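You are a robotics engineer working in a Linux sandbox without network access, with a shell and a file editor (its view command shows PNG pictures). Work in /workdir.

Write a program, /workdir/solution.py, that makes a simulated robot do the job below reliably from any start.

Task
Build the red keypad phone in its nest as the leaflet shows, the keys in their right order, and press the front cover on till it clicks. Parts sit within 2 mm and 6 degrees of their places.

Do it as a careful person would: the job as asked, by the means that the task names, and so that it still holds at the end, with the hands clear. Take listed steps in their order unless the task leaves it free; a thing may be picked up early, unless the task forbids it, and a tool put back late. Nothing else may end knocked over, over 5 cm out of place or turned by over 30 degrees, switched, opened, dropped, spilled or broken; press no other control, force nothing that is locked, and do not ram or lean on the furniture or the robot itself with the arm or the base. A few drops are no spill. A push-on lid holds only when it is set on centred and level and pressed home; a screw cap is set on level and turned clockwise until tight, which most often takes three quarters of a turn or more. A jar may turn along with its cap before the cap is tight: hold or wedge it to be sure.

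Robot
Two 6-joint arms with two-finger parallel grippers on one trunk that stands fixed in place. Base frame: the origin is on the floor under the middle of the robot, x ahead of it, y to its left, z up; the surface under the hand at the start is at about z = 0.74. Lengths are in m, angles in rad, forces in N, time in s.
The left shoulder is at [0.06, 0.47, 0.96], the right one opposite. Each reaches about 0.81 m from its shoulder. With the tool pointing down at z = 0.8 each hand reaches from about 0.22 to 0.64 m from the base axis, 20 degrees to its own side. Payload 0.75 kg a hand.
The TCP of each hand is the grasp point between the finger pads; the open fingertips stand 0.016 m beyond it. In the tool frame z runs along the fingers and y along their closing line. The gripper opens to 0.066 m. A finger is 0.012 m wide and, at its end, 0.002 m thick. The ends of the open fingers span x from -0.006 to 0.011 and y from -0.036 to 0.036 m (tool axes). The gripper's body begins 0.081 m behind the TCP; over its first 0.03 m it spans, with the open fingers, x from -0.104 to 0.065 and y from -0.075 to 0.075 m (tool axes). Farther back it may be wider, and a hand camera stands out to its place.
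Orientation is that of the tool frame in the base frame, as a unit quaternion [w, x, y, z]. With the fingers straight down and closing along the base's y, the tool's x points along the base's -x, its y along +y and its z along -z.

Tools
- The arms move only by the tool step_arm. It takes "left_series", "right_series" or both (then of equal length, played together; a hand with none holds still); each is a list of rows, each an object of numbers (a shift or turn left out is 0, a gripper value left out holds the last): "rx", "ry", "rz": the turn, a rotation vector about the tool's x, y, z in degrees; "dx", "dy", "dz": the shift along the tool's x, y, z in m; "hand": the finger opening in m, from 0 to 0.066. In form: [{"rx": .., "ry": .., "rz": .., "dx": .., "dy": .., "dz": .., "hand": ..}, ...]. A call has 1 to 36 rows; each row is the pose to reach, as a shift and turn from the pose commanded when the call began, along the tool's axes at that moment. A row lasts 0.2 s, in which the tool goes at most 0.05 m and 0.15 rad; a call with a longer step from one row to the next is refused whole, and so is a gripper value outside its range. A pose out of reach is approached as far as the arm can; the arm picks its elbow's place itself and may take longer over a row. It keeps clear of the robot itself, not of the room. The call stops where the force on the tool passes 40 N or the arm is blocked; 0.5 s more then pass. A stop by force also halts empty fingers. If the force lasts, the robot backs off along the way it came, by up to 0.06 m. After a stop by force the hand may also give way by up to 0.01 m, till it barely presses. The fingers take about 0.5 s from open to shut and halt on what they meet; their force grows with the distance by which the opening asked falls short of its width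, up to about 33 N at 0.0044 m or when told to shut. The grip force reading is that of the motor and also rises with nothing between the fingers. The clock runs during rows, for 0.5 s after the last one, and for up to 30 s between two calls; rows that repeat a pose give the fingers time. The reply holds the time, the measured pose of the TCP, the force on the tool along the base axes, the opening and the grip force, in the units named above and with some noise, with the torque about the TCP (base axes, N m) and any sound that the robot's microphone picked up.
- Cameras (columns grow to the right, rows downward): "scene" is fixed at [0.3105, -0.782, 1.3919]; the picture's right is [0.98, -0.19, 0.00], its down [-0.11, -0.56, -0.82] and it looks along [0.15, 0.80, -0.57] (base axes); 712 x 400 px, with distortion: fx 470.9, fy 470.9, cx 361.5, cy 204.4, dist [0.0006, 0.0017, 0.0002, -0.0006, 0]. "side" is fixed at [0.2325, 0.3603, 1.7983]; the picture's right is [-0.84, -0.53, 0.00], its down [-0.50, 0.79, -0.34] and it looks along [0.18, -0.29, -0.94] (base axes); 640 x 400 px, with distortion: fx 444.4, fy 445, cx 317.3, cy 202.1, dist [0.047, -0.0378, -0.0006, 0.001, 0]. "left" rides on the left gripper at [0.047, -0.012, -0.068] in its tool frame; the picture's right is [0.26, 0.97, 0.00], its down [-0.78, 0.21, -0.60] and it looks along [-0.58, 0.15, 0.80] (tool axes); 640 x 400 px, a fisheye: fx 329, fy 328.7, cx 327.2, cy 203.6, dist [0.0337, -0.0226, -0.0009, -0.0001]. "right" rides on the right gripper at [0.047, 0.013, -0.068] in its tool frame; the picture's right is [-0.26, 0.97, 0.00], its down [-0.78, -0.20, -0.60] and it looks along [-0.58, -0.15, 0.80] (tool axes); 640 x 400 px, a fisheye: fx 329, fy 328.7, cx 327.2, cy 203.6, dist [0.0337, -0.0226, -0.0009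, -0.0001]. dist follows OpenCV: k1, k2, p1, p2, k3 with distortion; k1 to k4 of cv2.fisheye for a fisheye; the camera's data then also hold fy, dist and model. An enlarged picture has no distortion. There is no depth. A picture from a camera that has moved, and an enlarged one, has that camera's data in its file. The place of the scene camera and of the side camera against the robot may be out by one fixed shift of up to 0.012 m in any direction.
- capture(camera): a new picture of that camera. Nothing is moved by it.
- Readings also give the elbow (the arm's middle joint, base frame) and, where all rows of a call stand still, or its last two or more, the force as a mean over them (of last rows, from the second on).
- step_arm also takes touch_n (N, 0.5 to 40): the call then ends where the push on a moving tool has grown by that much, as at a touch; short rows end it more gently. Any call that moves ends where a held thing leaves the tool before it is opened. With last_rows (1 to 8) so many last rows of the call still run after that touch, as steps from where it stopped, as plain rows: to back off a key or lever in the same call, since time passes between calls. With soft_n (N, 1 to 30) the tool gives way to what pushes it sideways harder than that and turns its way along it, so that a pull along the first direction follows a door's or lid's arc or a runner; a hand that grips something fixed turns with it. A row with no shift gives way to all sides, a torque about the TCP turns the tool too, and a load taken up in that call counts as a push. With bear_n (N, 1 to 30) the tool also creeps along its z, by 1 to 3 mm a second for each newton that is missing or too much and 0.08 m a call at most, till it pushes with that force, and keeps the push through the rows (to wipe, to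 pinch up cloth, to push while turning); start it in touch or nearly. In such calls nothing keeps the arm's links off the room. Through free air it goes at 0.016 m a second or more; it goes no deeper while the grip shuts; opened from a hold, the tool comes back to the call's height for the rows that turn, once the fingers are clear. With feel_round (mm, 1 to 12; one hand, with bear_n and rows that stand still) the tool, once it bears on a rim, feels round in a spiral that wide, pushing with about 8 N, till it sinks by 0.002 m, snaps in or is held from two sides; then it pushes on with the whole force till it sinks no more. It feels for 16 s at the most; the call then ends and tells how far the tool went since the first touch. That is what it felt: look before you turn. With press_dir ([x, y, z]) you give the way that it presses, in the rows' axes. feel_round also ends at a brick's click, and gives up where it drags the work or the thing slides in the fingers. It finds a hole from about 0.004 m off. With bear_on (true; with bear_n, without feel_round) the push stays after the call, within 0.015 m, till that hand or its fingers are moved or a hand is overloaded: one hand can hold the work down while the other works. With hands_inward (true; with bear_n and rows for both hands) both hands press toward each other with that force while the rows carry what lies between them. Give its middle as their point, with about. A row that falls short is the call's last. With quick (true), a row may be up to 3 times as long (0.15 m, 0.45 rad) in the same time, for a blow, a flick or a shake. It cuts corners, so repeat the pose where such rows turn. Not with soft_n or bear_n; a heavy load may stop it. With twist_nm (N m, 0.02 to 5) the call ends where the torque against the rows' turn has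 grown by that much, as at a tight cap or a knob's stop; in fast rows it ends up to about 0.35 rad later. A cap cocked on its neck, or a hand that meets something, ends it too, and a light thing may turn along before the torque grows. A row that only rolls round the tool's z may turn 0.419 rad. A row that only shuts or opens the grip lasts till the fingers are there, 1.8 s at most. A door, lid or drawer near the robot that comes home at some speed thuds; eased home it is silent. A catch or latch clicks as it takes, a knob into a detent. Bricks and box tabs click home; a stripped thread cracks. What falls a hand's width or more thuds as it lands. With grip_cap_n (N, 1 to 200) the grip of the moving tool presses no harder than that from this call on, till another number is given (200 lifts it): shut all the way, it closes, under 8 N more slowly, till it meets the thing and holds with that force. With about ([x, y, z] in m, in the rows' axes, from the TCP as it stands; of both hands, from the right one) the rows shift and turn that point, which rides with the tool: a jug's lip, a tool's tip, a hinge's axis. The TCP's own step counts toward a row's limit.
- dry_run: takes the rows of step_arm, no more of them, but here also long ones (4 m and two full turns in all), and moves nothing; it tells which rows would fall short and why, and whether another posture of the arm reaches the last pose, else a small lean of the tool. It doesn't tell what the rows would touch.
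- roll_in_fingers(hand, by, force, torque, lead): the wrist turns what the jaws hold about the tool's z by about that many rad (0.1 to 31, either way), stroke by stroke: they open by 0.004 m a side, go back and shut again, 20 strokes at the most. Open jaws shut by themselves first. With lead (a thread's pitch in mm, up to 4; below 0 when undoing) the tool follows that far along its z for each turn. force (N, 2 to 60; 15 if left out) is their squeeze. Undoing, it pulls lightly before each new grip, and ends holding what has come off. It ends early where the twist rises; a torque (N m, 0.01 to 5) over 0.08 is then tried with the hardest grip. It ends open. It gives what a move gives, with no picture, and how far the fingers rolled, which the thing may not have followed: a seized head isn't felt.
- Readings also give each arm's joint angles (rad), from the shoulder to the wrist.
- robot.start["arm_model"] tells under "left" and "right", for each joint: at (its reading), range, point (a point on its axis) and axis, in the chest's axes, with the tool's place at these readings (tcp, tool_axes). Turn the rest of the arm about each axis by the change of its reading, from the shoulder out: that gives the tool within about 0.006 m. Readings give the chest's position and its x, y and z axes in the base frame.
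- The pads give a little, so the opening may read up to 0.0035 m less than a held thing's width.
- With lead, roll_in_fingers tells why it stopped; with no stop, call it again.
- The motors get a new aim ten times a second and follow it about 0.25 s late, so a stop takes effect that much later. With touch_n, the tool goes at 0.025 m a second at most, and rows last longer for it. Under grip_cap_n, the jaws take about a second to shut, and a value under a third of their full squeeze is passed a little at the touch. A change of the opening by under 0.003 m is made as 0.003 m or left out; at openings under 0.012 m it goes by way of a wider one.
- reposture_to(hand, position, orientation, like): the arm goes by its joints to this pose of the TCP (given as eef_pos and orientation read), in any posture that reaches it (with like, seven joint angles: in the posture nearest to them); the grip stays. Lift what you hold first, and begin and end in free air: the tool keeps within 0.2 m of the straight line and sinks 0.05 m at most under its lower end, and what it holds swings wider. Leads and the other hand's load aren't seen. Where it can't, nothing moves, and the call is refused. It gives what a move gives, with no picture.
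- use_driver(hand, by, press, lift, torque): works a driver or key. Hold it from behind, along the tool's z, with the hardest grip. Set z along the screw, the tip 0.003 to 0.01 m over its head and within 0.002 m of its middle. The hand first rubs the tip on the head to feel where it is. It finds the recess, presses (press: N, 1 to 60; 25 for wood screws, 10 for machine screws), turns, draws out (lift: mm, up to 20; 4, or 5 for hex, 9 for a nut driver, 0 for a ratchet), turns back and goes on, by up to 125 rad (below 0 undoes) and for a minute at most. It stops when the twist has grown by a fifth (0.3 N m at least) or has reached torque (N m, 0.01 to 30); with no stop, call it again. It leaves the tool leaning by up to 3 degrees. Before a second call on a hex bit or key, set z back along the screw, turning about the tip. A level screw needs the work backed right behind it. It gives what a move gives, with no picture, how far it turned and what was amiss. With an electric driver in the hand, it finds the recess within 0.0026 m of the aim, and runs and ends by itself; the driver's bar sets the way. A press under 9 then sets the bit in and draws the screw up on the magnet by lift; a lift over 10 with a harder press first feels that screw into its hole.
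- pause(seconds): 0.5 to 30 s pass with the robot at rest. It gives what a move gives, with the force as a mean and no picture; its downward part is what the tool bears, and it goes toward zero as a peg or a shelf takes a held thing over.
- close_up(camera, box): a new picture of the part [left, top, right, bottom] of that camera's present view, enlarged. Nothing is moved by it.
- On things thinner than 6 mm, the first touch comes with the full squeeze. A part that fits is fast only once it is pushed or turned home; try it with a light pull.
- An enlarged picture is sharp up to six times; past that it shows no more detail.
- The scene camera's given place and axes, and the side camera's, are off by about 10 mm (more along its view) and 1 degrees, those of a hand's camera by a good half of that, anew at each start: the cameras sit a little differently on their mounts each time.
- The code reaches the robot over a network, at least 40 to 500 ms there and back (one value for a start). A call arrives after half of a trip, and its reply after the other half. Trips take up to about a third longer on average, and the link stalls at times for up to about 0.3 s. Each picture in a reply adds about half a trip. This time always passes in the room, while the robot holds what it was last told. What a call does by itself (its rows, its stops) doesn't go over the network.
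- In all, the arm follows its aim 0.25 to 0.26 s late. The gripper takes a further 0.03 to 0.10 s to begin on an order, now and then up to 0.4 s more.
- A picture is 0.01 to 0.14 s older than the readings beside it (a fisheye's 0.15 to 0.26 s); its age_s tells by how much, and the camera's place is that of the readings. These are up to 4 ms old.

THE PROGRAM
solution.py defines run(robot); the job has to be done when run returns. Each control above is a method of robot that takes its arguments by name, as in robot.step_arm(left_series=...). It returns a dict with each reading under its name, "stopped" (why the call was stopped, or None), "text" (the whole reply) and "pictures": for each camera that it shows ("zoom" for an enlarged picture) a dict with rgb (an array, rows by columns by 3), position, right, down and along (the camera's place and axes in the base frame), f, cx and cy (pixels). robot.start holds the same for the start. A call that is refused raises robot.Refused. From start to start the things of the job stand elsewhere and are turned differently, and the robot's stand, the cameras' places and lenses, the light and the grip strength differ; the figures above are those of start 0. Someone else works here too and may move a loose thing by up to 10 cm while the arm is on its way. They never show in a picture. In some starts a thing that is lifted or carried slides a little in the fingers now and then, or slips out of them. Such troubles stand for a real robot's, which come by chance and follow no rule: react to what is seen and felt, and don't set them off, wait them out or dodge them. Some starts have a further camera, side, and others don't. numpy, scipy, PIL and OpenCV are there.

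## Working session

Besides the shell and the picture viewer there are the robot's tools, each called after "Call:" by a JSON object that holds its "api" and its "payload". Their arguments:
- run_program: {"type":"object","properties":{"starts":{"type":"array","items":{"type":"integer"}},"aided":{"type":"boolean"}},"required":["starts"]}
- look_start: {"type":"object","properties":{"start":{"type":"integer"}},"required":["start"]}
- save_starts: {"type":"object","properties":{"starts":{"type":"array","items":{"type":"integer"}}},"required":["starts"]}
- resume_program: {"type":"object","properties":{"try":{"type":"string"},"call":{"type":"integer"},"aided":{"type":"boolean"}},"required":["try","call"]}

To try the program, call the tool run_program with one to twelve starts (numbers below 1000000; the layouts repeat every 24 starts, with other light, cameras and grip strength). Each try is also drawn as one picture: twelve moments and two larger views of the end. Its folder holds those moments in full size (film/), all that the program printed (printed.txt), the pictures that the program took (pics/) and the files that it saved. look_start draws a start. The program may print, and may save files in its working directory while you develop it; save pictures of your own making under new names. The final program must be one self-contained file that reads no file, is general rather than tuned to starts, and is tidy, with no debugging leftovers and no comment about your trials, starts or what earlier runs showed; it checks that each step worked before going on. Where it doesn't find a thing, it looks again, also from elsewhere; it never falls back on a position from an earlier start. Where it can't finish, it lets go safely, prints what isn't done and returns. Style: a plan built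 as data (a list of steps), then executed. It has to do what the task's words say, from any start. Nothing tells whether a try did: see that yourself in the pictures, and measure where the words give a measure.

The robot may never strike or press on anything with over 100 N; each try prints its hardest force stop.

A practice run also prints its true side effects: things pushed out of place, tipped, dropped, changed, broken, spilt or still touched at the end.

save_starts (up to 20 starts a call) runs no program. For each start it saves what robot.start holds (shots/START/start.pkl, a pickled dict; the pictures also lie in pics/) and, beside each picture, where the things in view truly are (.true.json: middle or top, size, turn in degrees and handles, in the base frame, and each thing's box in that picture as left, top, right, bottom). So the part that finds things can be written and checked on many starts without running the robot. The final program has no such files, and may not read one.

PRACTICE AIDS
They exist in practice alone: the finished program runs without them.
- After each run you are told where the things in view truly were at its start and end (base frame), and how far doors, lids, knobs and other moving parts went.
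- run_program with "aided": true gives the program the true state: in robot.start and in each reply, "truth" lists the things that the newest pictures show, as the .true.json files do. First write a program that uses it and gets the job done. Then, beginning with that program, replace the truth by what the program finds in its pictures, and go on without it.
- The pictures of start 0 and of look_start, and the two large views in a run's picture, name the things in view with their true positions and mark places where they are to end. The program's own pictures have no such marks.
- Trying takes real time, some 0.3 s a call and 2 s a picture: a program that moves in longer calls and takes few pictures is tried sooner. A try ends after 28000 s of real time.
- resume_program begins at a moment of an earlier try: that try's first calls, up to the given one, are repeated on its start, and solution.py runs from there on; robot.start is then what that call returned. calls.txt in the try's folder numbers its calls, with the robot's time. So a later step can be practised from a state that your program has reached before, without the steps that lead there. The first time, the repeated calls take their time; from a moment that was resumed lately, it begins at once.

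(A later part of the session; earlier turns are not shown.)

```bash
cd /workdir; cat src/4_arm.py
```

```text
# ---------------------------------------------------------------- free space

FLOOR_PLAN = (np.array([0.1, -0.75]), np.array([1.0, 0.75]))
PLAN_CELL = 1 * MM
RACK_HEIGHT = 0.011
LEAFLET_SLOPE = 2.6
PLATFORM_CELLS = 75
PLATFORM_HEIGHT = 0.1


class Terrain:
    """Heights over a grid that lies in the x-y plane of a frame."""

    def __init__(self, frame, low, cell, heights):
        self.to_local, self.low, self.cell, self.heights = inverse(frame), low, cell, heights

    def cells(self, points):
        local = carry(self.to_local, points)
        index = np.clip((local[..., :2] - self.low) / self.cell, 0, np.array(self.heights.shape) - 1).astype(int)
        return (index[..., 0], index[..., 1]), local[..., 2]

    def at(self, points):
        return self.heights[self.cells(points)[0]]

    def gaps(self, points):
        index, heights = self.cells(points)
        return heights - self.heights[index]

    def add_box(self, shape, place):
        grid = np.meshgrid(*(np.linspace(-0.5, 0.5, 2 + int(size / self.cell * 1.5)) * size for size in shape.size))
        index, heights = self.cells(carry(place, np.reshape(grid, (3, -1)).T + shape.middle))
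        np.maximum.at(self.heights, index, heights)


def relief_of(frame, scene):
    """The heights of (shape, pose) pairs that lie level in a frame, in fine detail."""
    cell, low = 0.2 * MM, np.array([-0.056, -0.091])
    heights = np.full(np.round(-2 * low / cell).astype(int), -1, np.float32)
    layers = []
    for shape, place in scene:
        for slab in shape.slabs:
            levels = [slab.top] if slab.top_outline is None else np.linspace(slab.bottom, slab.top, 5)
            layers += [[carry(inverse(frame) @ place, ring) for ring in slab.rings(level)] for level in levels]
    for rings in sorted(layers, key=lambda rings: rings[0][:, 2].mean()):
        cv2.fillPoly(heights, [np.int32(np.round(((ring[:, :2] - low) / cell - 0.5) * 16)[:, ::-1]) for ring in rings],
                     float(rings[0][:, 2].mean()), cv2.LINE_8, 4)
    return Terrain(frame, low, cell, heights)


def widened(mask, width):
    return cv2.dilate(np.uint8(mask), np.ones((2 * round(width / PLAN_CELL) + 1,) * 2, np.uint8)) > 0


class Table:
    """Where the pictures have shown bare mat, and what stands in the hands' way."""

    def __init__(self, height):
        self.height = height
        size = tuple(np.round((FLOOR_PLAN[1] - FLOOR_PLAN[0]) / PLAN_CELL).astype(int))
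        self.bare, self.seen, self.nest = (np.zeros(size, bool) for _ in range(3))
        self.leaflet = np.zeros(size, np.float32)
        self.clutter = self.terrain(np.full(size, 0.03, np.float32))

    def terrain(self, heights):
        return Terrain(pose(None, UP * self.height), FLOOR_PLAN[0], PLAN_CELL, heights)

    def height_under(self, shape, place):
        """The table's height as a part that touches it shows it best, else as the nest does."""
        lowest = carry(place, shape.corners)[:, 2].min()
        return lowest if lowest < self.height + 2.5 * MM else self.height

    def footprint(self, shape, place):
        mask = np.zeros(self.bare.shape, np.uint8)
        cells = np.int32((carry(place, shape.corners)[:, :2] - FLOOR_PLAN[0]) / PLAN_CELL)
        return cv2.fillConvexPoly(mask, cv2.convexHull(cells[:, ::-1].copy()), 1) > 0

    def note(self, picture, steepest=50 * DEG):
        """Add a picture and return the cells that it shows.

        Mat once seen stays bare, unless a thing shows up well away from all known things.
        """
        rows, columns = np.ogrid[:picture.size[1], :picture.size[0]]
        right, down = (columns - picture.centre[0]) / picture.focal, (rows - picture.centre[1]) / picture.focal
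        slopes = -picture.camera[2, :3]
        steep = slopes[0] * right + slopes[1] * down + slopes[2] > np.cos(steepest) * np.sqrt(right ** 2 + down ** 2 + 1)
        marks = np.uint8((1 + (hues_in(picture) == MAT)) * (steep & ~hidden_in(picture)))
        seen = inverse(picture.camera) @ pose(None, [*(FLOOR_PLAN[0] + PLAN_CELL / 2), self.height])
        lens = np.array([[picture.focal, 0, picture.centre[0]], [0, picture.focal, picture.centre[1]], [0, 0, 1]])
        marks = cv2.warpPerspective(marks, lens @ (seen[:3, [1, 0, 3]] * (PLAN_CELL, PLAN_CELL, 1)),
                                    self.bare.shape[::-1], flags=cv2.INTER_NEAREST | cv2.WARP_INVERSE_MAP)
        covered = marks == 1
        new = cv2.erode(np.uint8(covered & ~widened(~self.bare, 0.016)), np.ones((3, 3), np.uint8))
        self.bare = (self.bare | (marks == 2)) & ~(covered & widened(new, 0.018))
        self.seen |= marks > 0
        return marks > 0

    def redraw(self, pictures):
        """Forget what was known and go by these pictures."""
        self.bare[:] = self.seen[:] = False
        for picture in pictures:
            self.note(picture.arm.posed(picture))

    def find_leaflet(self, nest):
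        """Whatever covers a wide area beyond the nest's middle is taken to rise steeply from its near edge."""
        self.nest = self.footprint(NEST, nest)
        covered = np.uint8(~self.bare & self.seen & ~widened(self.nest, 0.02))[::4, ::4].copy()
        covered[:int((nest[0, 3] - FLOOR_PLAN[0][0]) / PLAN_CELL / 4)] = 0
        wide = cv2.morphologyEx(covered, cv2.MORPH_OPEN, np.ones((13, 41), np.uint8))
        behind = np.cumsum(np.maximum.accumulate(cv2.dilate(wide, np.ones((3, 9), np.uint8)), axis=0), axis=0)
        self.leaflet = cv2.resize(np.float32(behind * 4 * PLAN_CELL * LEAFLET_SLOPE), self.bare.shape[::-1],
                                  interpolation=cv2.INTER_NEAREST)
        self.furnish([])

    def ground(self, things):
        """The heights of everything but the nest, given the (shape, pose) pairs of the loose parts."""
        racks = cv2.GaussianBlur(np.float32(~self.bare & ~widened(self.nest, 0.006)), (0, 0), 1.0)
        ground = self.terrain(np.maximum(np.clip(racks * 1.4 - 0.2, 0, 1) * np.float32(RACK_HEIGHT), self.leaflet))
        ground.heights[:PLATFORM_CELLS] = PLATFORM_HEIGHT
        for shape, place in things:
            ground.add_box(shape, place)
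        return ground

    def furnish(self, things):
        """Set the heights that moves through free air keep away from."""
        heights = np.maximum(self.ground(things).heights, (self.nest | ~self.seen) * np.float32(0.024))
        self.clutter = self.terrain(cv2.dilate(heights, np.ones((17, 17), np.uint8)))

    def may_hold(self, shape, taken, with_nest):
        """A test for the points at which a shape's middle may lie, apart from these (shape, pose) pairs."""
        free = (self.leaflet == 0) & self.seen & (with_nest | ~widened(self.nest, 0.004))
        free[:PLATFORM_CELLS + 20] = False
        mask = widened(~self.bare & free, max(0.012, 0.8 * shape.radius)) & widened(free, 0.008)
        for other in taken:
            mask &= ~self.footprint(*other)
        return self.terrain(mask).at

    def open_spots(self, radius, near, things):
        """Points near another, each with bare mat this far round it."""
        free = self.bare & (self.ground(things).heights < 0.5 * MM) & ~self.nest
        room = cv2.distanceTransform(np.uint8(free), cv2.DIST_L2, 3)[::10, ::10] * PLAN_CELL
        spots = FLOOR_PLAN[0] + 10 * PLAN_CELL * np.argwhere(room > min(radius, 0.9 * room.max()))
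        chosen = []
        for spot in spots[np.argsort(np.linalg.norm(spots - near, axis=1))]:
            if len(chosen) < 3 and all(np.linalg.norm(spot - other) > 0.05 for other in chosen):
                chosen.append(spot)
        return [np.append(spot, self.height) for spot in chosen]


def box_points(x, y, z):
    """Points on the edges of a box."""
    grid = np.array(list(itertools.product(range(4), repeat=3)))
    grid = grid[np.isin(grid, (0, 3)).sum(axis=1) >= 2]
    low, high = np.array([x, y, z]).T
    return low + (high - low) * grid / 3


@functools.lru_cache(64)
def finger_points(opening, backs=(0, 2, 5, 10, 18, 30), margin=0.0):
    """Points round the fingers, in rings so many mm behind their tips."""
    rings = [np.column_stack([finger_section(back, side, opening, margin) * MM, np.full(4, TIP[2] - back * MM)])
             for back in backs for side in (1, -1)]
    return np.vstack([ring + (np.roll(ring, -1, 0) - ring) * share for ring in rings for share in (0, 0.25, 0.5, 0.75)])


PALM = np.vstack([box_points((-0.104, 0.03), (-0.035, 0.035), (-0.15, -0.081)),
                  box_points((-0.03, 0.03), (-0.075, 0.075), (-0.11, -0.081)),
                  box_points((0.035, 0.068), (-0.035, 0.035), (-0.11, -0.064)),
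                  box_points((-0.03, 0.03), (-0.04, 0.04), (-0.22, -0.15))])
OPEN_HAND = np.vstack([PALM, finger_points(0.066, (0, 30))[np.arange(64) % 16 < 4], [TIP]])


# ---------------------------------------------------------------- the arms

CAMERA_MOUNT = {
    side: pose(turn(turn_vector(np.array([[0.256 * sign, 0.967, 0.0],
                                          [-0.776, 0.204 * sign, -0.597],
                                          [-0.578, 0.152 * sign, 0.802]]).T)),
               [0.047, -0.0125 * sign, -0.068])
    for side, sign in (("left", 1), ("right", -1))}
WIDE_OPEN = 0.066
JOINT_SIGNS = {"left": np.array([-1.0, 1, 1, -1, 1, -1]), "right": np.ones(6)}
JOINT_EFFORT = np.array([2.0, 2.0, 1.5, 0.7, 1.0, 0.5])

# A joint sticks while its command is within a band about the point where it just bears its
# load, and creeps toward that point meanwhile.
STICK = np.array([0.16, 0.5, 0.53, 0.16, 0.25, 0.18]) * DEG
STICK_PER_METRE = np.array([0.0, 1.4, 0.0, 0.0, 0.0, 0.0]) * DEG
SAG = np.array([0.0, 0.0, 0.33, 0.0, 0.09, 0.0]) * DEG
SAG_PER_METRE = np.array([0.0, 2.9, 0.0, 0.0, 0.0, 0.0]) * DEG
CREEP_GAIN = np.array([2.0, 6.0, 2.5, 1.0, 1.0, 1.0])


class Arm:
    """One arm with its camera: its calibration, its commands and its last reading."""

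    def __init__(self, robot, side, table):
        self.robot, self.side, self.table = robot, side, table
        self.lens = robot.start["pictures"][side]
        self.offsets = np.zeros(6)
        self.mount = CAMERA_MOUNT[side]
        self.load = np.zeros((0, 3))
        self.take(robot.start)
        self.lose_aim()

    def take(self, reply):
        self.reply = reply
        read = pose(from_quaternion(reply[self.side + "_orientation"]), reply[self.side + "_eef_pos"])
        self.read_joints = joints_at(self.side, read)
        self.opening = reply[self.side + "_opening"]

    def lose_aim(self):
        """Guess the command from the reading, till the next absolute move sets it."""
        self.aim = self.aim_for(self.joints)
        self.aim_known = False

    @property
    def joints(self):
        return self.read_joints + self.offsets

    @property
    def tool(self):
        return tool_at(self.side, self.joints)

    def solve(self, tool, slack=0.0):
        """The joints for a tool pose, or None where it is out of reach."""
        joints = joints_at(self.side, tool)
        return joints if in_range(joints, slack) and in_range(joints - self.offsets) else None

    def aim_for(self, joints, urge=0.0):
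        """The command at which the arm rests with these true joint angles, pulling this far toward a side."""
        tool, _, points = chain(self.side, joints)
        lever = np.linalg.norm(((points[3] + tool[:3, 3]) / 2 - points[0])[:2])
        stick = 0.95 * (STICK + STICK_PER_METRE * lever)
        return joints - self.offsets - SAG - SAG_PER_METRE * lever + np.clip(urge, -stick, stick)

    def play(self, aims, opening=None, **options):
        """Run commands, one a row."""
        for first in range(0, len(aims), 30):
            batch = aims[first:first + 30]
            start = tool_at(self.side, self.aim)
            rows = []
            for aim in batch:
                step = difference(start, tool_at(self.side, aim)) / [1, 1, 1, DEG, DEG, DEG]
                rows.append(dict(zip(("dx", "dy", "dz", "rx", "ry", "rz"), step.round(6).tolist())))
                if opening is not None:
                    rows[-1]["hand"] = float(np.clip(opening, 0, WIDE_OPEN))
            self.take(self.robot.step_arm(**{self.side + "_series": rows}, **options))
            self.aim = batch[-1]
            if self.reply["stopped"] or any("out of reach" in key for key in self.reply):
                self.lose_aim()
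                raise Stopped("the %s arm stopped: %s" % (self.side, self.reply["stopped"] or "out of reach"))

    def rows_to(self, aims, pace=1.0, last=None):
        """The way through these commands, cut into rows that the robot accepts."""
        rows, last = [], self.aim if last is None else last
        for aim in aims:
            count = 1
            while True:
                part = [last + (aim - last) * (i + 1) / count for i in range(count)]
                tools = [tool_at(self.side, joints) for joints in [last] + part]
                steps = np.array([difference(a, b) for a, b in zip(tools, tools[1:])])
                size = max(np.linalg.norm(steps[:, :3], axis=1).max() / 0.04,
                           np.linalg.norm(steps[:, 3:], axis=1).max() / 0.14,
                           np.abs(aim - last).max() / count / 0.18) / pace
                if size <= 1:
                    break
                count = max(count + 1, int(count * size))
            rows, last = rows + part, aim
        return rows

    def fix_aim(self):
        """Repeat the command as an absolute move, after which it is known exactly."""
        tool = tool_at(self.side, self.aim)
        like = np.insert(self.aim * JOINT_SIGNS[self.side], 2, 0.0)
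        self.take(self.robot.reposture_to(hand=self.side, position=tool[:3, 3].tolist(),
                                          orientation=to_quaternion(tool[:3, :3]), like=like.tolist()))
        self.aim_known = True

    def clearance(self, joints):
        """The least gap under the hand and its load."""
        return self.table.clutter.gaps(carry(tool_at(self.side, joints), np.vstack([OPEN_HAND, self.load]))).min()

    def raised(self, joints, height):
        """A posture with the tool higher by so much, drawn back as far as the reach demands."""
        tool = tool_at(self.side, joints)
        inward = unit((SHOULDER[self.side] - tool[:3, 3]) * (1, 1, 0))
        for back in np.arange(0.2, 1.5, 0.3) * height:
            lifted = self.solve(shifted(tool, UP * height + inward * back))
            if lifted is not None:
                return lifted
        return joints - np.array([0, 2 * height, 0, 0, 0, 0])

    def route(self, goal):
        """Postures that lead to the goal with the most room that there is to be had."""
        start, best = self.joints, None
        enough = min(0.02, self.clearance(start), self.clearance(goal)) - 0.002
        for height in (0.0, 0.03, 0.06, 0.1, 0.16, 0.24):
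            way = [self.raised(start, height), self.raised(goal, height), goal] if height else [goal]
            room = min(self.clearance(a + (b - a) * share) for a, b in zip([start] + way, way)
                       for share in np.linspace(0, 1, 3 + int(np.abs(b - a).max() / 0.06)))
            if room >= enough:
                return way
            if best is None or room > best[0]:
                best = room, way
        if best[0] < min(enough, 0) - 0.02:
            raise Trouble("no free way for the %s hand" % self.side)
        return best[1]

    def go(self, goal, opening=None):
        """Move through free air to a posture."""
        way = self.route(goal)
        aims = [self.aim_for(joints, joints - before) for joints, before in zip(way, [self.joints] + way)]
        self.play(self.rows_to(aims, 0.6 if len(self.load) else 1.0), opening)
        if not self.aim_known:
            self.fix_aim()

    def follow(self, way, opening=None, pace=0.25):
        """Go through nearby postures, after taking up the slack of the joints that have to move."""
        present = self.joints
        urge = CREEP_GAIN * (way[-1] - present)
        taut = self.rows_to([self.aim_for(present, 0.8 * CREEP_GAIN * (way[0] - present))])
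        self.play(taut + self.rows_to([self.aim_for(joints, urge) for joints in way], pace, taut[-1]), opening)

    def slide(self, goal, opening=None):
        """Move the tool in a straight line to a pose."""
        start = self.tool
        step = difference(start, goal)
        count = 1 + int(np.linalg.norm(step[:3]) / 0.01)
        self.follow([joints_at(self.side, start @ twist(step * (i + 1) / count)) for i in range(count)], opening)

    def miss(self, goal, point):
        """How far a point that rides with the tool, and the tool's turn, are from the goal's."""
        tool = self.tool
        return np.concatenate([carry(goal, point) - carry(tool, point), turn_vector(goal[:3, :3] @ tool[:3, :3].T)])

    def settle(self, goal, point, sideways, upward, angle=DEG, tries=20):
        """Correct the command till the point is that near its goal, and return what is still missing."""
        joints = joints_at(self.side, goal)
        weights = np.repeat([1, sideways / angle], 3)
        ease = np.array([1, 0.5, 1, 0.7, 0.7, 1])
        slopes = weights[:, None] * jacobian(self.side, joints, carry(goal, point)) * ease
        solver = ease[:, None] * np.linalg.solve(slopes.T @ slopes + 1e-5 * np.eye(6), slopes.T) * weights
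        learnt = np.zeros(6)
        for done in range(tries):
            miss = self.miss(goal, point)
            if max(np.linalg.norm(miss[:2]) / sideways, abs(miss[2]) / upward,
                   np.linalg.norm(miss[3:] * (0.6, 0.6, 1)) / angle) < 1 + 1.5 * (done / tries) ** 2:
                break
            step = solver @ (miss * (1, 1, 1, 0.5, 0.5, 0.7))
            self.play(self.rows_to([self.aim_for(joints, CREEP_GAIN * step) + learnt]))
            learnt = np.clip(learnt + np.clip(0.5 * step, -0.1 * DEG, 0.1 * DEG), -DEG, DEG)
        return self.miss(goal, point)

    def land(self, goal, point, height, gate, sideways, angle):
        """Sink from a height to a goal where something will stop the tool, and return how far above it that was.

        Only the shoulder turns, so the other joints stick and the point keeps to a known arc. The arc is
        laid so that the point is right over its goal at the height of the gate.
        """
        arc = jacobian(self.side, joints_at(self.side, goal), carry(goal, point))[:3, 1]
        above = shifted(goal, UP * gate + arc / arc[2] * (height - gate))
        if abs(self.miss(above, point)[2]) > 3 * MM:
            self.slide(above)
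        self.settle(above, point, sideways, 1.2 * MM, angle)
        for press in (3.5 * MM, 7 * MM):
            joints = self.joints
            joints[1] += (self.miss(goal, point)[2] - press) / arc[2]
            self.follow([joints], pace=0.12)
            if self.miss(goal, point)[2] > -0.7 * MM:
                break
        return -self.miss(goal, point)[2]

    def grip(self, opening, pressing=False, **options):
        """Work the fingers, with the arm at rest or else pressing on as it does."""
        self.play([self.aim if pressing else self.aim_for(self.joints)] * 2, opening, **options)

    def photo(self, point=None, radius=0.0):
        """An enlarged picture of a ball about a point, or of the whole view."""
        self.take(self.robot.pause(seconds=0.5))
        tool, (height, width) = self.tool, self.lens["rgb"].shape[:2]
        camera, box = tool @ self.mount, np.array([0.5 * width - 0.55 * height, 0, 0.5 * width + 0.55 * height, height])
        if point is not None:
            seen = carry(inverse(camera), point)
            aside = np.hypot(seen[0], seen[1]) + 1e-9
            centre = self.lens["f"] * np.arctan2(aside, seen[2]) * seen[:2] / aside + (self.lens["cx"], self.lens["cy"])
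            half = np.clip(self.lens["f"] * np.arctan(radius / np.linalg.norm(seen)), 40, height / 2)
            centre = np.clip(centre, half, (width - half, height - half))
            box = np.concatenate([centre - half, centre + half])
        shot = self.robot.close_up(camera=self.side, box=[int(edge) for edge in box])["pictures"]["zoom"]
        picture = Picture(np.asarray(shot["rgb"], np.uint8), shot["f"], np.array([shot["cx"], shot["cy"]]), camera)
        picture.arm, picture.read_joints, picture.opening = self, self.read_joints, self.opening
        return self.posed(picture)

    def posed(self, picture):
        """A picture of this arm's camera, placed by the calibration as it is now."""
        tool = tool_at(self.side, picture.read_joints + self.offsets)
        picture.camera, picture.hiding = tool @ self.mount, [(fingers_shape(picture.opening, 0, 65, 0.7), tool)]
        return picture

    def viewpoint(self, point, distance, toward=UP, spin=None):
        """A posture whose camera sees a point from about this direction, between the open fingers."""
        postures, present = [], self.joints
        gaze = unit(carry(inverse(self.mount), TIP + (0.005, 0, 0)))
        to_tool = pose(about_x(np.pi) @ turn(np.cross(gaze, UP))) @ inverse(self.mount)
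        for slant, bearing in [(0, 0)] + list(itertools.product((13, 26, 39, 50), range(0, 360, 30))):
            aside = about_z(bearing * DEG) @ about_y(slant * DEG)
            off = np.arccos(np.clip(aside[:, 2] @ unit(toward), -1, 1))
            for roll, farther in itertools.product(np.arange(0, 360, 24) * DEG, (1.0, 1.3)):
                camera = pose(aside @ about_z(roll), point + aside[:, 2] * distance * farther)
                joints = self.solve(camera @ to_tool, 0.08)
                if joints is not None:
                    cost = 4 * off + 3 * (farther - 1) + 0.25 * JOINT_EFFORT @ np.abs(joints - present) + 0.3 * abs(joints[3])
                    postures.append((cost + (0 if spin is None else abs(joints[5] - spin)), len(postures), joints))
        for _, _, joints in sorted(postures):
            if self.clearance(joints) > 0.015:
                return joints
        raise Trouble("the %s camera cannot be brought to look there" % self.side)

    def look(self, point, distance, radius, toward=UP, spin=None):
        self.go(self.viewpoint(point, distance, toward, spin), WIDE_OPEN)
        return self.photo(point, radius)

    def park(self):
        outward = 0.25 if self.side == "left" else -0.25
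        self.go(np.array([outward, -0.55, 2.25, 0.0, 1.3, np.clip(self.joints[5], -1.5, 1.5)]))


# ---------------------------------------------------------------- calibration

OFFSET_DOUBT = np.array([1.5, 0.7, 0.7, 4.0, 2.5, 2.0]) * DEG
MOUNT_DOUBT = np.array([7 * MM] * 3 + [1.2 * DEG] * 3)
NEST_DOUBT = np.array([0.1, 0.1, 0.01, 0.05 * DEG, 0.05 * DEG, 1.0])


class Calibration:
    """The joints' offsets, the cameras' mounts and the nest's pose, from sights of the fingers and the nest."""

    def __init__(self, arms):
        self.arms, self.sights = arms, []
        self.numbers = np.zeros(12 * len(arms) + 6)
        self.doubt = np.concatenate([OFFSET_DOUBT, MOUNT_DOUBT] * len(arms) + [NEST_DOUBT])
        self.nest_guess, self.has_nest = np.eye(4), False

    def guess_nest(self, seen, height):
        self.nest_guess, self.has_nest = pose(about_z(yaw_of(seen)), [seen[0, 3], seen[1, 3], height]), True

    @property
    def nest(self):
        return self.nest_guess @ twist(self.numbers[-6:])

    def of_arm(self, arm, numbers):
        first = 12 * self.arms.index(arm)
        return numbers[first:first + 6], CAMERA_MOUNT[arm.side] @ twist(numbers[first + 6:first + 12])

    def misses(self, numbers):
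        result = [numbers / self.doubt]
        for arm, joints, seen, weight in self.sights:
            offsets, mount = self.of_arm(arm, numbers)
            thing = np.eye(4) if joints is None else (
                inverse(tool_at(arm.side, joints + offsets)) @ self.nest_guess @ twist(numbers[-6:]))
            result.append(weight @ difference(seen, inverse(mount) @ thing))
        return np.concatenate(result)

    def add(self, arm, picture, estimate, of_nest):
        seen = inverse(picture.camera) @ estimate.pose
        self.sights.append((arm, picture.read_joints if of_nest else None, seen,
                            np.linalg.cholesky(np.linalg.inv(estimate.covariance)).T))
        self.numbers = least_squares(self.misses, self.numbers, x_scale=self.doubt, loss="soft_l1", f_scale=2.5,
                                     max_nfev=12).x
        for each in self.arms:
            each.offsets, each.mount = self.of_arm(each, self.numbers)

    def add_fingers(self, arm):
        """Picture the fingers, half shut and open, to learn where the camera sits on the hand."""
        shifts = np.array(list(itertools.product((-0.016, -0.005, 0.005, 0.016), repeat=3)))
        for opening in (0.028, WIDE_OPEN):
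            arm.grip(opening)
            picture, tool = arm.photo(carry(arm.tool, TIP / 2), 0.05), arm.tool
            fingers, roots = fingers_shape(arm.opening, 0, 32), fingers_shape(arm.opening, 28, 65, 1.0)

            def fit_from(start, doubt, finest):
                picture.hiding = [(roots, start)]
                return fit(picture, fingers, Estimate(start, spread(0.01, 1.5 * DEG if finest > 1 else 0.1)), (),
                           spread(0.1 * MM, 0.3 * DEG), finest, Estimate(start, spread(doubt, 0)))

            best = max((fit_from(tool @ pose(None, shift), 0.006, 5) for shift in shifts), key=lambda e: e.score)
            best = fit_from(fit_from(best.pose, 2 * MM, 1).pose, 0.5 * MM, 1)
            if best.score < 0.55:
                return False
            self.add(arm, picture, best, of_nest=False)
            shifts = shifts[:1] * 0
        return True
```

```bash
cd /workdir; cat src/2_models.py; cat dev/hook.py dev/x4.py dev/lg.sh
```

```text
# ---------------------------------------------------------------- shapes (given in mm)

COLOURS = {"mat": (66, 150, 153), "white": (228, 226, 212), "dark": (52, 52, 54), "red": (185, 48, 52),
           "green": (52, 130, 72), "blue": (62, 105, 200), "yellow": (232, 180, 60),
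           "grey": (170, 170, 165), "navy": (35, 48, 66)}
CORNERS = ((1, 1), (-1, 1), (-1, -1), (1, -1))
WALL_SHADE = 0.62


def rect(width, length, x=0.0, y=0.0, radius=0.0):
    arc = np.linspace(0, 1, 5) if radius else [0]
    return np.array([(x + a * (width / 2 - radius) + radius * np.cos((k + t) * np.pi / 2),
                      y + b * (length / 2 - radius) + radius * np.sin((k + t) * np.pi / 2))
                     for k, (a, b) in enumerate(CORNERS) for t in arc])


def span(x0, x1, y0, y1):
    return rect(abs(x1 - x0), abs(y1 - y0), (x0 + x1) / 2, (y0 + y1) / 2)


def disc(diameter, x=0.0, y=0.0, count=16):
    angles = np.arange(count) * 2 * np.pi / count
    return np.column_stack([x + diameter / 2 * np.cos(angles), y + diameter / 2 * np.sin(angles)])


def oval(x, y, half_width, half_height):
    ring = disc(2, count=14) * (half_width, half_height) + (x, y)
    return np.vstack([ring, ring[:1]]).ravel()


def stroke(numbers, width):
    """The outline of a pen stroke through x, y, x, y, ..."""
    line = np.reshape(numbers, (-1, 2))
    along = np.gradient(line, axis=0)
    across = along[:, ::-1] * (1, -1) / np.linalg.norm(along, axis=1, keepdims=True) * width / 2
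    return np.vstack([line + across, (line - across)[::-1]])


@dataclass
class Slab:
    """An outline drawn up from one height to another, tapering if it has another outline on top."""
    colour: str
    bottom: float
    top: float
    outline: np.ndarray
    holes: tuple = ()
    top_outline: np.ndarray = None
    shade: float = 1.0
    trust: float = 1.0

    def rings(self, height):
        outline = self.outline
        if self.top_outline is not None:
            outline = outline + (self.top_outline - outline) * (height - self.bottom) / (self.top - self.bottom)
        loops = [outline] + [hole[::-1] for hole in self.holes]
        return [np.column_stack([loop, np.full(len(loop), height)]) * MM for loop in loops]


def print_on(colour, height, outline, **options):
    return Slab(colour, height, height, np.array(outline, float), **options)


def guides(colour, bottom, top, x, y, width, length, arm, chamfer, shade=1.0):
    """The four chamfered corners of a pocket."""
    slabs, thick = [], 1.6
    for a, b in CORNERS:
        def block(x0, x1, y0, y1):
            return span(x + a * (width / 2 + x0), x + a * (width / 2 + x1),
                        y + b * (length / 2 + y0), y + b * (length / 2 + y1))
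        slabs += [Slab(colour, bottom, top, block(0, thick, -arm, thick), (), block(chamfer, thick, -arm, thick), shade),
                  Slab(colour, bottom, top, block(-arm, 0, 0, thick), (), block(-arm, 0, chamfer, thick), shade)]
    return slabs


class Shape:
    """A stack of slabs, as faces to paint and edges to look for. Its origin is the middle of its foot."""

    def __init__(self, size, slabs, lettered=False):
        self.size, self.slabs, self.lettered = np.array(size) * MM, slabs, lettered
        self.middle = UP * self.size[2] / 2
        self.radius = np.linalg.norm(self.size) / 2
        self.corners = np.array(list(itertools.product((-0.5, 0.5), (-0.5, 0.5), (0, 1)))) * self.size
        self.colours = np.array([np.array(COLOURS[slab.colour]) * slab.shade * shade
                                 for slab in slabs for shade in (1, WALL_SHADE)], np.float32)
        levels = sorted({height for slab in slabs for height in (slab.bottom, slab.top)})
        self.caps = [(slab.rings(slab.bottom), slab.rings(slab.top)) for slab in slabs]
        pieces, whole = [], []
        for index, slab in enumerate(slabs):
            cuts = [height for height in levels if slab.bottom <= height <= slab.top]
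            pieces += [(index, quad) for low, high in zip(cuts, cuts[1:]) for quad in self.quads(slab, low, high)]
            whole += [(index, quad) for quad in self.quads(slab, slab.bottom, slab.top)]
        self.piece_slab, self.pieces = map(np.array, zip(*pieces))
        self.wall_slab, self.walls = map(np.array, zip(*whole))
        lengths = [len(ring) for rings, _ in self.caps for ring in rings]
        self.previous_wall = np.concatenate([np.roll(np.arange(end - length, end), 1)
                                             for end, length in zip(np.cumsum(lengths), lengths)])
        self.wall_trust = np.array([slab.trust for slab in slabs])[self.wall_slab]

    @staticmethod
    def quads(slab, low, high):
        return [quad for below, above in zip(slab.rings(low), slab.rings(high))
                for quad in np.stack([below, np.roll(below, -1, 0), np.roll(above, -1, 0), above], axis=1)]


NEST_TOP, SHELL_FLOOR, SHELL_RIM, BOARD_SEAT, BOARD_TOP = 8.3, 1.3, 5.7, 7.1, 1.2
PINS = ((18, 54), (-18, 54), (21, -56), (-21, -56))


def nest_shape():
    top, tall = NEST_TOP, NEST_TOP + 5
    slabs = [Slab("white", 0, top, rect(100, 170.2, radius=1.5)),
             print_on("yellow", top, [(-9.9, 70.5), (9.9, 70.5), (0, 83.1)]),
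             Slab("white", top, tall, span(-28.1, 28.1, -62.5, -68.4), (), span(-28.1, 28.1, -64.9, -68.4))]
    for a, b in CORNERS:
        slabs += [Slab("grey", top, top + 2.2, disc(8, a * 42.3, b * 76.4)),
                  print_on("dark", top + 2.2, disc(2.7, a * 42.3, b * 76.4, 12)),
                  Slab("white", top, tall, span(a * 28.1, a * 34.3, b * 46.7, b * 68.4), (),
                       span(a * 30.6, a * 34.3, b * 46.7, b * 68.4))]
    slabs += [Slab("white", top, tall, span(a * 12.2, a * 28.1, 62.5, 68.4), (), span(a * 12.2, a * 28.1, 64.9, 68.4))
              for a in (1, -1)]
    return Shape((100, 170, top), slabs)


def shell_shape():
    floor, inside = SHELL_FLOOR, rect(53.05, 121.3, radius=4.4)
    slabs = [Slab("red", 0, floor, inside, shade=0.8, trust=0),
             Slab("red", 0, SHELL_RIM, rect(56.3, 124.65, radius=6), (inside,)),
             Slab("red", 2, SHELL_RIM, span(-7, 7, 62.3, 65.7))]
    for a in (-1, 0, 1):
        slabs += [Slab("yellow", floor, 4.6, rect(2, 2, a * 6, 8.8)),
                  print_on("red", floor, rect(14.8, 1, -10.5, 34 + a * 3.5), shade=0.4)]
    for x, y in PINS:
        slabs += [Slab("red", floor, BOARD_SEAT, disc(5.1, x, y), shade=0.9),
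                  Slab("red", BOARD_SEAT, 9.9, disc(2.4, x, y, 10), trust=0.5),
                  Slab("red", 9.9, 12, disc(2.4, x, y, 10), (), disc(0.6, x, y, 10), trust=0)]
    for pocket in ((0, -18, 34.7, 50.7, 6), (-10.5, 34, 20.7, 14.7, 4), (14.5, 34, 10.7, 10.7, 4)):
        slabs += guides("red", floor, 4, *pocket, chamfer=1, shade=0.9)
    return Shape((56, 124, SHELL_RIM), slabs)


def cover_shape():
    outline, inside, window = rect(55.9, 123.9, radius=6), rect(52.8, 120.8, radius=4.4), span(-20.2, 20.2, 15.1, 43)
    return Shape((56, 124, 8), [
        Slab("red", 0, 7.7, outline, (inside,)),
        Slab("dark", 0, 7.7, inside, (inside * 0.99,), trust=0),
        Slab("red", 7.7, 8, outline, (span(-21.85, 21.85, -52, 3.8), window)),
        print_on("dark", 8, span(-24.3, 24.2, 6.7, 46.5), holes=(window,)),
        *(print_on("dark", 8, rect(11.3, 0.9, 0, 52.3 + a * 1.8)) for a in (-1, 0, 1))])


def battery_shape():
    return Shape((34, 50, 5.5), [
        Slab("dark", 0, 5.5, rect(34, 50, radius=1.6)),
        print_on("white", 5.5, span(-16.4, 16.4, -24.45, 18)),
        print_on("blue", 5.5, span(-16.4, 16.4, -10.1, -2.6)),
        print_on("grey", 5.5, span(-10.3, 10.5, -20.5, -13.6), shade=0.8, trust=0),
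        *(print_on("yellow", 5.5, rect(4.2, 4.6, a * 6.1, 21.8)) for a in (-1, 0, 1))])


def board_shape():
    top = BOARD_TOP
    return Shape((50, 118, top), [
        Slab("green", 0, top, rect(50.5, 118.9, radius=3.8), tuple(disc(2.9, x, y, 10) for x, y in PINS)),
        print_on("white", top, span(-23.45, 23.45, -52.1, 4.1)),
        print_on("yellow", top, span(-8, 8, 9, 12.5)),
        *(print_on("grey", top, disc(5.5, a * 14, -2 - b * 11)) for a in (-1, 0, 1) for b in range(5)),
        *guides("white", top, 3.2, 0, 27, 42.7, 34.7, 6, 0.7),
        *guides("white", top, 3.2, 0, 52.4, 14.7, 6.7, 2.5, 0.7)])


def display_shape():
    return Shape((42, 34, 3.5), [
        Slab("white", 0, 3.5, rect(41.75, 33.75, radius=0.6)),
        print_on("navy", 3.5, span(-19.35, 19.35, -10.85, 15.4)),
        print_on("yellow", 3.5, span(-8.45, 8.45, -16.45, -12.3))])


def frame_shape():
    return Shape((49, 64, 2.4), [
        Slab("dark", 0, 2.4, span(-24.65, 24.65, -32, -24.15), (disc(3.2, 21, -29, 12), disc(3.2, -21, -29, 12)), shade=1.3),
        *(Slab("dark", 0, 2.4, span(a * 20.85, a * 24.65, -24.15, 32), (), span(a * 22, a * 24.65, -24.15, 32), 1.2)
          for a in (1, -1)),
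        *(Slab("dark", 0, 2.4, rect(41.8, 1.05, 0, -13.57 + 11.02 * k)) for k in range(4)),
        Slab("dark", 0, 2.4, span(-20.9, 20.9, 29.95, 32))])


SIX = (1.3, 1.5, 0.85, 2.2, 0.1, 2.4, -0.95, 1.9, -1.45, 0.5, -1.45, -0.9, -1, -2.1, 0, -2.48,
       1, -2.1, 1.4, -1, 1.05, -0.1, 0.1, 0.28, -1, -0.2)
HANDSET = (1.55, [(-3.7, -1.65, -2.65, 0.75), (-2.9, 0.88, 2.9, 0.88), (2.65, 0.75, 3.7, -1.65)])
GLYPHS = {  # the pen's width and its strokes
    "1": (1.0, [(0.1, 2.8, 0.1, -2.5), (-1.85, -2.45, 2, -2.45), (-1.85, 1.45, -0.1, 2.45)]),
    "2": (1.0, [(-1.45, 1.15, -1.05, 2.05, 0, 2.35, 1, 2.05, 1.3, 1.2, 0.85, 0.25, -0.9, -1.25, -1.55, -2.3),
                (-2.05, -2.42, 1.92, -2.42)]),
    "3": (1.0, [(-1.45, 1.25, -1, 2.1, 0, 2.35, 1, 2.05, 1.25, 1.2, 0.8, 0.3, -0.65, 0),
                (0, 0, 1.05, -0.45, 1.42, -1.3, 1.05, -2.15, 0, -2.47, -1.05, -2.15, -1.5, -1.3)]),
    "4": (0.95, [(0.87, 2.8, 0.87, -2.85), (-2.25, -1.28, 2.15, -1.28), (-1.8, -1.1, 0.6, 2.6)]),
    "5": (1.0, [(1.7, 2.38, -1.35, 2.38), (-1.2, 2.8, -1.4, -0.35),
                (-1.1, -0.1, 0.2, 0.42, 1.15, 0, 1.48, -1, 1.05, -2.05, 0, -2.43, -1, -2.15, -1.5, -1.45)]),
    "6": (1.0, [SIX]),
    "7": (1.05, [(-2, 2.3, 1.88, 2.3), (1.45, 2.1, 0.3, 0.3, -0.4, -1.4, -0.6, -2.85)]),
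    "8": (1.0, [oval(0, 1.28, 1.3, 1.12), oval(0, -1.2, 1.47, 1.25)]),
    "9": (1.0, [-np.array(SIX) - 0.04]),
    "0": (1.0, [oval(-0.07, 0, 1.45, 2.45)]),
    "*": (0.7, [(-0.07, -0.75, -0.07 + 1.55 * np.sin(k * 72 * DEG), -0.75 + 1.55 * np.cos(k * 72 * DEG))
                for k in range(5)]),
    "#": (0.58, [(-1.55, -2.85, -0.35, 2.75), (0.35, -2.85, 1.55, 2.75),
                 (-1.95, 0.88, 2.15, 0.88), (-2.15, -1.08, 1.98, -1.08)]),
    "call": HANDSET,
    "OK": (0.8, [oval(-2.05, 0, 1.65, 1.73), (0.93, 2, 0.93, -2.08), (1.2, -0.5, 3.7, 2), (2.1, 0.1, 3.8, -2.08)]),
    "end": HANDSET}
KEY_GROUNDS = {"call": "green", "OK": "dark", "end": "red"}


def row_shape(keys):
    top = 6.2
    slabs = [Slab("white", 0, 3, rect(41, 9, radius=1.2))]
    for x, key in zip((-14, 0, 14), keys):
        slabs.append(Slab("white", 3, top, rect(13, 9, x, 0, 1.5)))
        if key in KEY_GROUNDS:
            slabs.append(print_on(KEY_GROUNDS[key], top, rect(11.6, 7.55, x, 0, 0.8), shade=1.25))
        width, strokes = GLYPHS[key]
        slabs += [print_on("white" if key in KEY_GROUNDS else "dark", top, stroke(line, width) + (x, 0), trust=0.7)
                  for line in strokes]
    return Shape((41, 9, top), slabs, lettered=keys[0] not in KEY_GROUNDS)


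def capped_shape(size, colour, outline, cap_colour, cap, trust=1.0):
    return Shape(size, [Slab(colour, 0, size[2], outline, trust=trust), print_on(cap_colour, size[2], cap)])


def finger_section(back, side, opening, margin=0.0):
    """A finger's cross-section, so many mm behind its tip, in the tool's x and y."""
    inner, middle = opening / MM / 2 - 0.2, TIP[0] / MM
    return span(middle - 5 - 0.368 * back - margin, middle + 5 + 0.199 * back + margin,
                side * (inner + 0.103 * back - margin), side * (inner + 1.45 + 0.448 * back + margin))


def fingers_shape(opening, near, far, margin=0.0):
    """Both fingers in the tool's frame, between two distances behind their tips."""
    tip = TIP[2] / MM
    return Shape((30, 60, 30), [
        Slab("dark", tip - far, tip - near + margin, finger_section(far, side, opening, margin), (),
             finger_section(near, side, opening, margin), 0.8) for side in (1, -1)])


NEST = nest_shape()
SHAPES = {
    "back shell": shell_shape(),
    "motor": capped_shape((10, 10, 5), "white", disc(9.6, count=24), "blue", disc(7.56, count=24), 0.25),
    "speaker": capped_shape((20, 14, 5), "dark", rect(19.65, 13.8, radius=3), "white", rect(15.1, 9, radius=3)),
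    "battery": battery_shape(),
    "board": board_shape(),
    "earpiece": capped_shape((14, 6, 3.5), "dark", rect(13.6, 5.7, radius=1), "yellow", rect(12.7, 4.9, radius=0.6)),
    "display": display_shape(),
    "key frame": frame_shape(),
    "call row": row_shape(("call", "OK", "end")),
    "row 123": row_shape("123"),
    "row 456": row_shape("456"),
    "row 789": row_shape("789"),
    "row *0#": row_shape("*0#"),
    "front cover": cover_shape()}


# ---- dev hooks
import pickle,os,time,traceback,sys,copy
np.set_printoptions(linewidth=220,suppress=True,precision=1)
META=[]; SEEN=[]; LOGF=open('log.txt','w'); G=dict(calls=0,t=0,truth={},sounds=[])
TRUE={'red back shell':'back shell','white battery':'battery','ringer speaker':'speaker','vibration motor':'motor','motor':'motor','earpiece':'earpiece','keypad board':'board','key frame':'key frame','small display':'display','red front cover':'front cover','call key row':'call row','key row one to three':'row 123','key row four to six':'row 456','key row seven to nine':'row 789','star key row':'row *0#'}
def log(*a): print('%4d %6.1f'%(G['calls'],G['t']),*a,file=LOGF,flush=True)
def dump(name,x): pickle.dump(x,open(name,'wb'))
def P(p): return '[%.1f %.1f %.1f|y%.1f t%.1f]'%(*(p[:3,3]*1e3),yaw_of(p)/DEG,tilt_of(p)/DEG)
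def D(a,b):
    d=difference(a,b); return '(%.2f %.2f %.2f|%.1f %.1f %.1f)'%(*(d[:3]*1e3),*(d[3:]/DEG))
class Proxy:
    def __init__(s,r): s.r=r; s.start=r.start; s.Refused=r.Refused
    def __getattr__(s,n):
        f=getattr(s.r,n)
        def g(**k):
            x=f(**k); G['calls']+=1; G['t']=x.get('time',G['t'])
            if x.get('truth'): G['truth']=x['truth']
            extra={a:b for a,b in x.items() if 'joints allow' not in a and 'cx and cy' not in a and not a.startswith(('left_','right_','chest')) and a not in('time','text','pictures','truth','stopped')}
            if extra or x.get('stopped'): log('   !!',n,x.get('stopped'),str(extra)[:300])
            return x
        return g
def truth(name):
    T=G['truth']
    for t in (T if isinstance(T,list) else []):
        if TRUE.get(t.get('name'))==name: return 'T[%.0f %.0f %.0f|y%.0f t%.0f]'%(t['centre'][0]*1e3,t['centre'][1]*1e3,t['foot_top_z'][0]*1e3,t['yaw'],t['tilt'])
_photo=Arm.photo
def photo(self,*a,**k):
    p=_photo(self,*a,**k); p.number=len(META); G['pic']=p.number
    META.append(dict(side=self.side,focal=p.focal,centre=p.centre,camera=p.camera,read=self.read_joints,opening=self.opening,tool=self.tool,time=self.reply['time'],by=sys._getframe(1).f_code.co_name,truth=G['truth']))
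    dump('meta.pkl',META); return p
Arm.photo=photo
def wrap(cls,name,after=None,before=None):
    f=getattr(cls,name)
    def g(self,*a,**k):
        if before: before(self,*a,**k)
        c,t=G['calls'],time.process_time()
        try: r=f(self,*a,**k)
        except Trouble as e:
            if not getattr(e,'told',0): log('  TROUBLE in',name,type(e).__name__,e,'pic',G.get('pic')); e.told=1
            raise
        G['n'],G['cpu']=G['calls']-c,time.process_time()-t
        if after: after(self,r,*a,**k)
        return r
    setattr(cls,name,g)
def note(name,p): SEEN.append((G.get('pic'),name,p)); dump('seen.pkl',SEEN)
def mv(m):
    h=m.grasp.hold
    return '%s%s%s c%.1f w%.0f o%.0f lean%.0f tip%s'%(m.arm.side[0],'' if m.grasp.square is None else '~','>seat' if m.to_seat else '>'+face_up(m.target),m.cost,m.grasp.width*1e3,m.opening*1e3,np.degrees(np.arcsin(h[2,0])),carry(h,TIP)*1e3)+' tool tilt %.0f'%(180-tilt_of(m.target@h)/DEG)+' '+P(m.target)
def cal_after(w,r,side):
    c=w.calibration; n=c.numbers; k=12*list(w.arms).index(side)
    log('cal',side,'off',n[k:k+6]/DEG,'mount',n[k+6:k+9]*1e3,n[k+9:k+12]/DEG,'nest',P(c.nest),'res',np.sqrt((c.misses(n)[30:].reshape(-1,6)**2).mean(1)))
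wrap(Workplace,'calibrate',cal_after)
wrap(Workplace,'survey',lambda w,r:log('survey pic',G['pic'],'cpu %.0f missing'%G['cpu'],[n for n in SEATS if n not in w.loose and n not in w.seated]))
def insp(w,r,name,guess):
    s=w.loose[name][0] if r else guess
    note(name,s.pose); log(' inspect',name,r,'pic',G['pic'],P(s.pose),'%.2f'%s.score,'from guess',D(guess.pose,s.pose),'cpu %.1f'%G['cpu'],truth(name))
wrap(Workplace,'inspect',insp)
wrap(Workplace,'look_round',lambda w,r,name,c:log(' look_round',name,len(r)))
wrap(Planner,'best_move',lambda s,r,*a:log(' plan',mv(r),'cpu %.1f'%G['cpu']))
wrap(Planner,'move_as_held',lambda s,r,*a:log(' as held',mv(r),'drop %.1f'%(s.drop(r.grasp,r.target)*1e3)))
def sight(h,r,*g): note(h.name,r.pose); log('  sight pic',G['pic'],P(r.pose),'%.2f'%r.score,'d',D(g[0].pose,r.pose),truth(h.name) or '')
wrap(Handling,'sight',sight)
def sup(h,r,*g):
    k=h.place.seat_of(h.step.support); note(h.step.support,r@k); s=h.place.seat_of(h.name); log('  support pic',G['pic'],D(s,r@s))
wrap(Handling,'sight_support',sup)
wrap(Arm,'settle',lambda a,r,*x,**k:log('  settle n',G['n'],'miss',r*np.repeat([1e3,1/DEG],3)))
wrap(Arm,'land',lambda a,r,g,p,*x:log('  land short %.1f'%(r*1e3),'miss',a.miss(g,p)*np.repeat([1e3,1/DEG],3),'q',a.joints[1:3]/DEG))
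wrap(Arm,'grip',lambda a,r,o,*x,**k:log('  grip %.1f -> %.1f'%(o*1e3,a.opening*1e3),'F',a.reply[a.side+'_grasp_force']))
for n in('pick','put_on_table','put_in_seat','recover'): wrap(Handling,n,None,lambda h,*a,n=n:log(' >',n))
wrap(Handling,'attempt')
wrap(Handling,'is_seated',lambda h,r:log(' seated?',r))
_carry_out=carry_out
def save_state(place,tag):
    keep=[(a,a.robot) for a in place.arms.values()]; over=place.overviews; place.overviews=[]
    for a,_ in keep: a.robot=None
    def plain(o):
        if isinstance(o,np.ndarray): return o
        if isinstance(o,dict): return {k:plain(v) for k,v in o.items()}
        if isinstance(o,(list,tuple)): return type(o)(plain(v) for v in o)
        if isinstance(o,Arm): return ('ARM',o.side)
        if isinstance(o,Estimate): return ('EST',o.pose,o.covariance,o.score)
        return o
    t=place.table; c=place.calibration
    S=dict(calls=G['calls'],place={k:plain(v) for k,v in vars(place).items() if k not in('table','arms','calibration','robot')},
      table=dict(height=t.height,bare=np.packbits(t.bare),seen=np.packbits(t.seen),leaflet=t.leaflet[::4,::4]),cal={k:plain(v) for k,v in vars(c).items() if k!='arms'},
      arms={s:{k:v for k,v in vars(a).items() if k not in('robot','table','lens','reply')} for s,a in place.arms.items()},lens={s:{k:v for k,v in a.lens.items() if k!='rgb'} for s,a in place.arms.items()})
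    dump('state_%s.pkl'%tag,S); place.overviews=over
    for a,r in keep: a.robot=r
def load_state(robot,path):
    S=pickle.load(open(path,'rb')); G['calls']=S['calls']
    robot.start=dict(robot.start); robot.start['pictures']={s:dict(l,rgb=np.zeros((400,640,3),np.uint8)) for s,l in S['lens'].items()}
    if 'left_eef_pos' not in robot.start or 'right_eef_pos' not in robot.start: robot.start.update({k:v for k,v in robot.pause(seconds=0.5).items() if k!='pictures'})
    w=Workplace(robot)
    def back(o):
        if isinstance(o,tuple) and len(o) and isinstance(o[0],str) and o[0]=='ARM': return w.arms[o[1]]
        if isinstance(o,tuple) and len(o) and isinstance(o[0],str) and o[0]=='EST': return Estimate(*o[1:])
        if isinstance(o,dict): return {k:back(v) for k,v in o.items()}
        if isinstance(o,(list,tuple)): return type(o)(back(v) for v in o)
        return o
    vars(w).update(back(S['place'])); vars(w.calibration).update(back(S['cal']))
    for s,a in w.arms.items(): vars(a).update(S['arms'][s])
    t=w.table; t.height=S['table']['height']
    for k in('bare','seen'): setattr(t,k,np.unpackbits(S['table'][k])[:t.bare.size].reshape(t.bare.shape)>0)
    t.leaflet=np.repeat(np.repeat(S['table']['leaflet'],4,0),4,1); t.nest=t.footprint(NEST,w.nest); t.furnish(w.loose_things())
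    return w
def carry_out(place,step):
    k=PLAN.index(step); save_state(place,k); log('=====',k,step.part,'(resume at call %d)'%G['calls'])
    _carry_out(place,step)
_run=run
def run(robot):
    try: _run(Proxy(robot))
    except Exception: log(traceback.format_exc()); print(traceback.format_exc()[-600:])
    log('END cpu %.0f'%time.process_time())
CALLF=open('calls.log','w')
_play=Arm.play
def play(self,aims,opening=None,**k):
    try: _play(self,aims,opening,**k)
    finally:
        r=self.reply; print('%4d %6.1f %s %-8s n%d'%(G['calls'],G['t'],self.side[0],sys._getframe(1).f_code.co_name,len(aims)),'aim',np.round(aims[-1]/DEG,2).tolist(),'r-a',np.round((self.read_joints-aims[-1])/DEG,2).tolist(),'tip',np.round(carry(self.tool,TIP)*1e3,1).tolist(),'F',r[self.side+'_force'],file=CALLF,flush=True)
        if G.get('text'): print(r['text'],file=CALLF)
Arm.play=play
def resume(path,last=99):
    def run(robot):
        robot=Proxy(robot)
        try:
            w=load_state(robot,'/workdir/runs/'+path)
            for st in PLAN[int(path.split('_')[-1][:-4]):last]: carry_out(w,st)
        except Exception: log(traceback.format_exc()); print(traceback.format_exc()[-300:])
        log('END cpu %.0f'%time.process_time())
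    return run
MOVES_PER_PART=4
#!/bin/bash
# lg.sh run from to : compact log between plan steps
awk -v a=$2 -v b=$3 '/=====/{k=$4} k!="" && k>=a && k<=b' /workdir/runs/$1/log.txt | cut -c1-4,12- | sed -e 's/  */ /g' -e 's/\[ /[/g' -e 's/ cpu [0-9.]*//' -e 's/ tool tilt/ tt/' -e 's/from guess ([^)]*)//' -e 's/support pic/sup/' -e 's/sight pic/see/' -e 's/ q \[.*//' | grep -v 'grip 66.0\|grip .* F 0\.\| > p'
```

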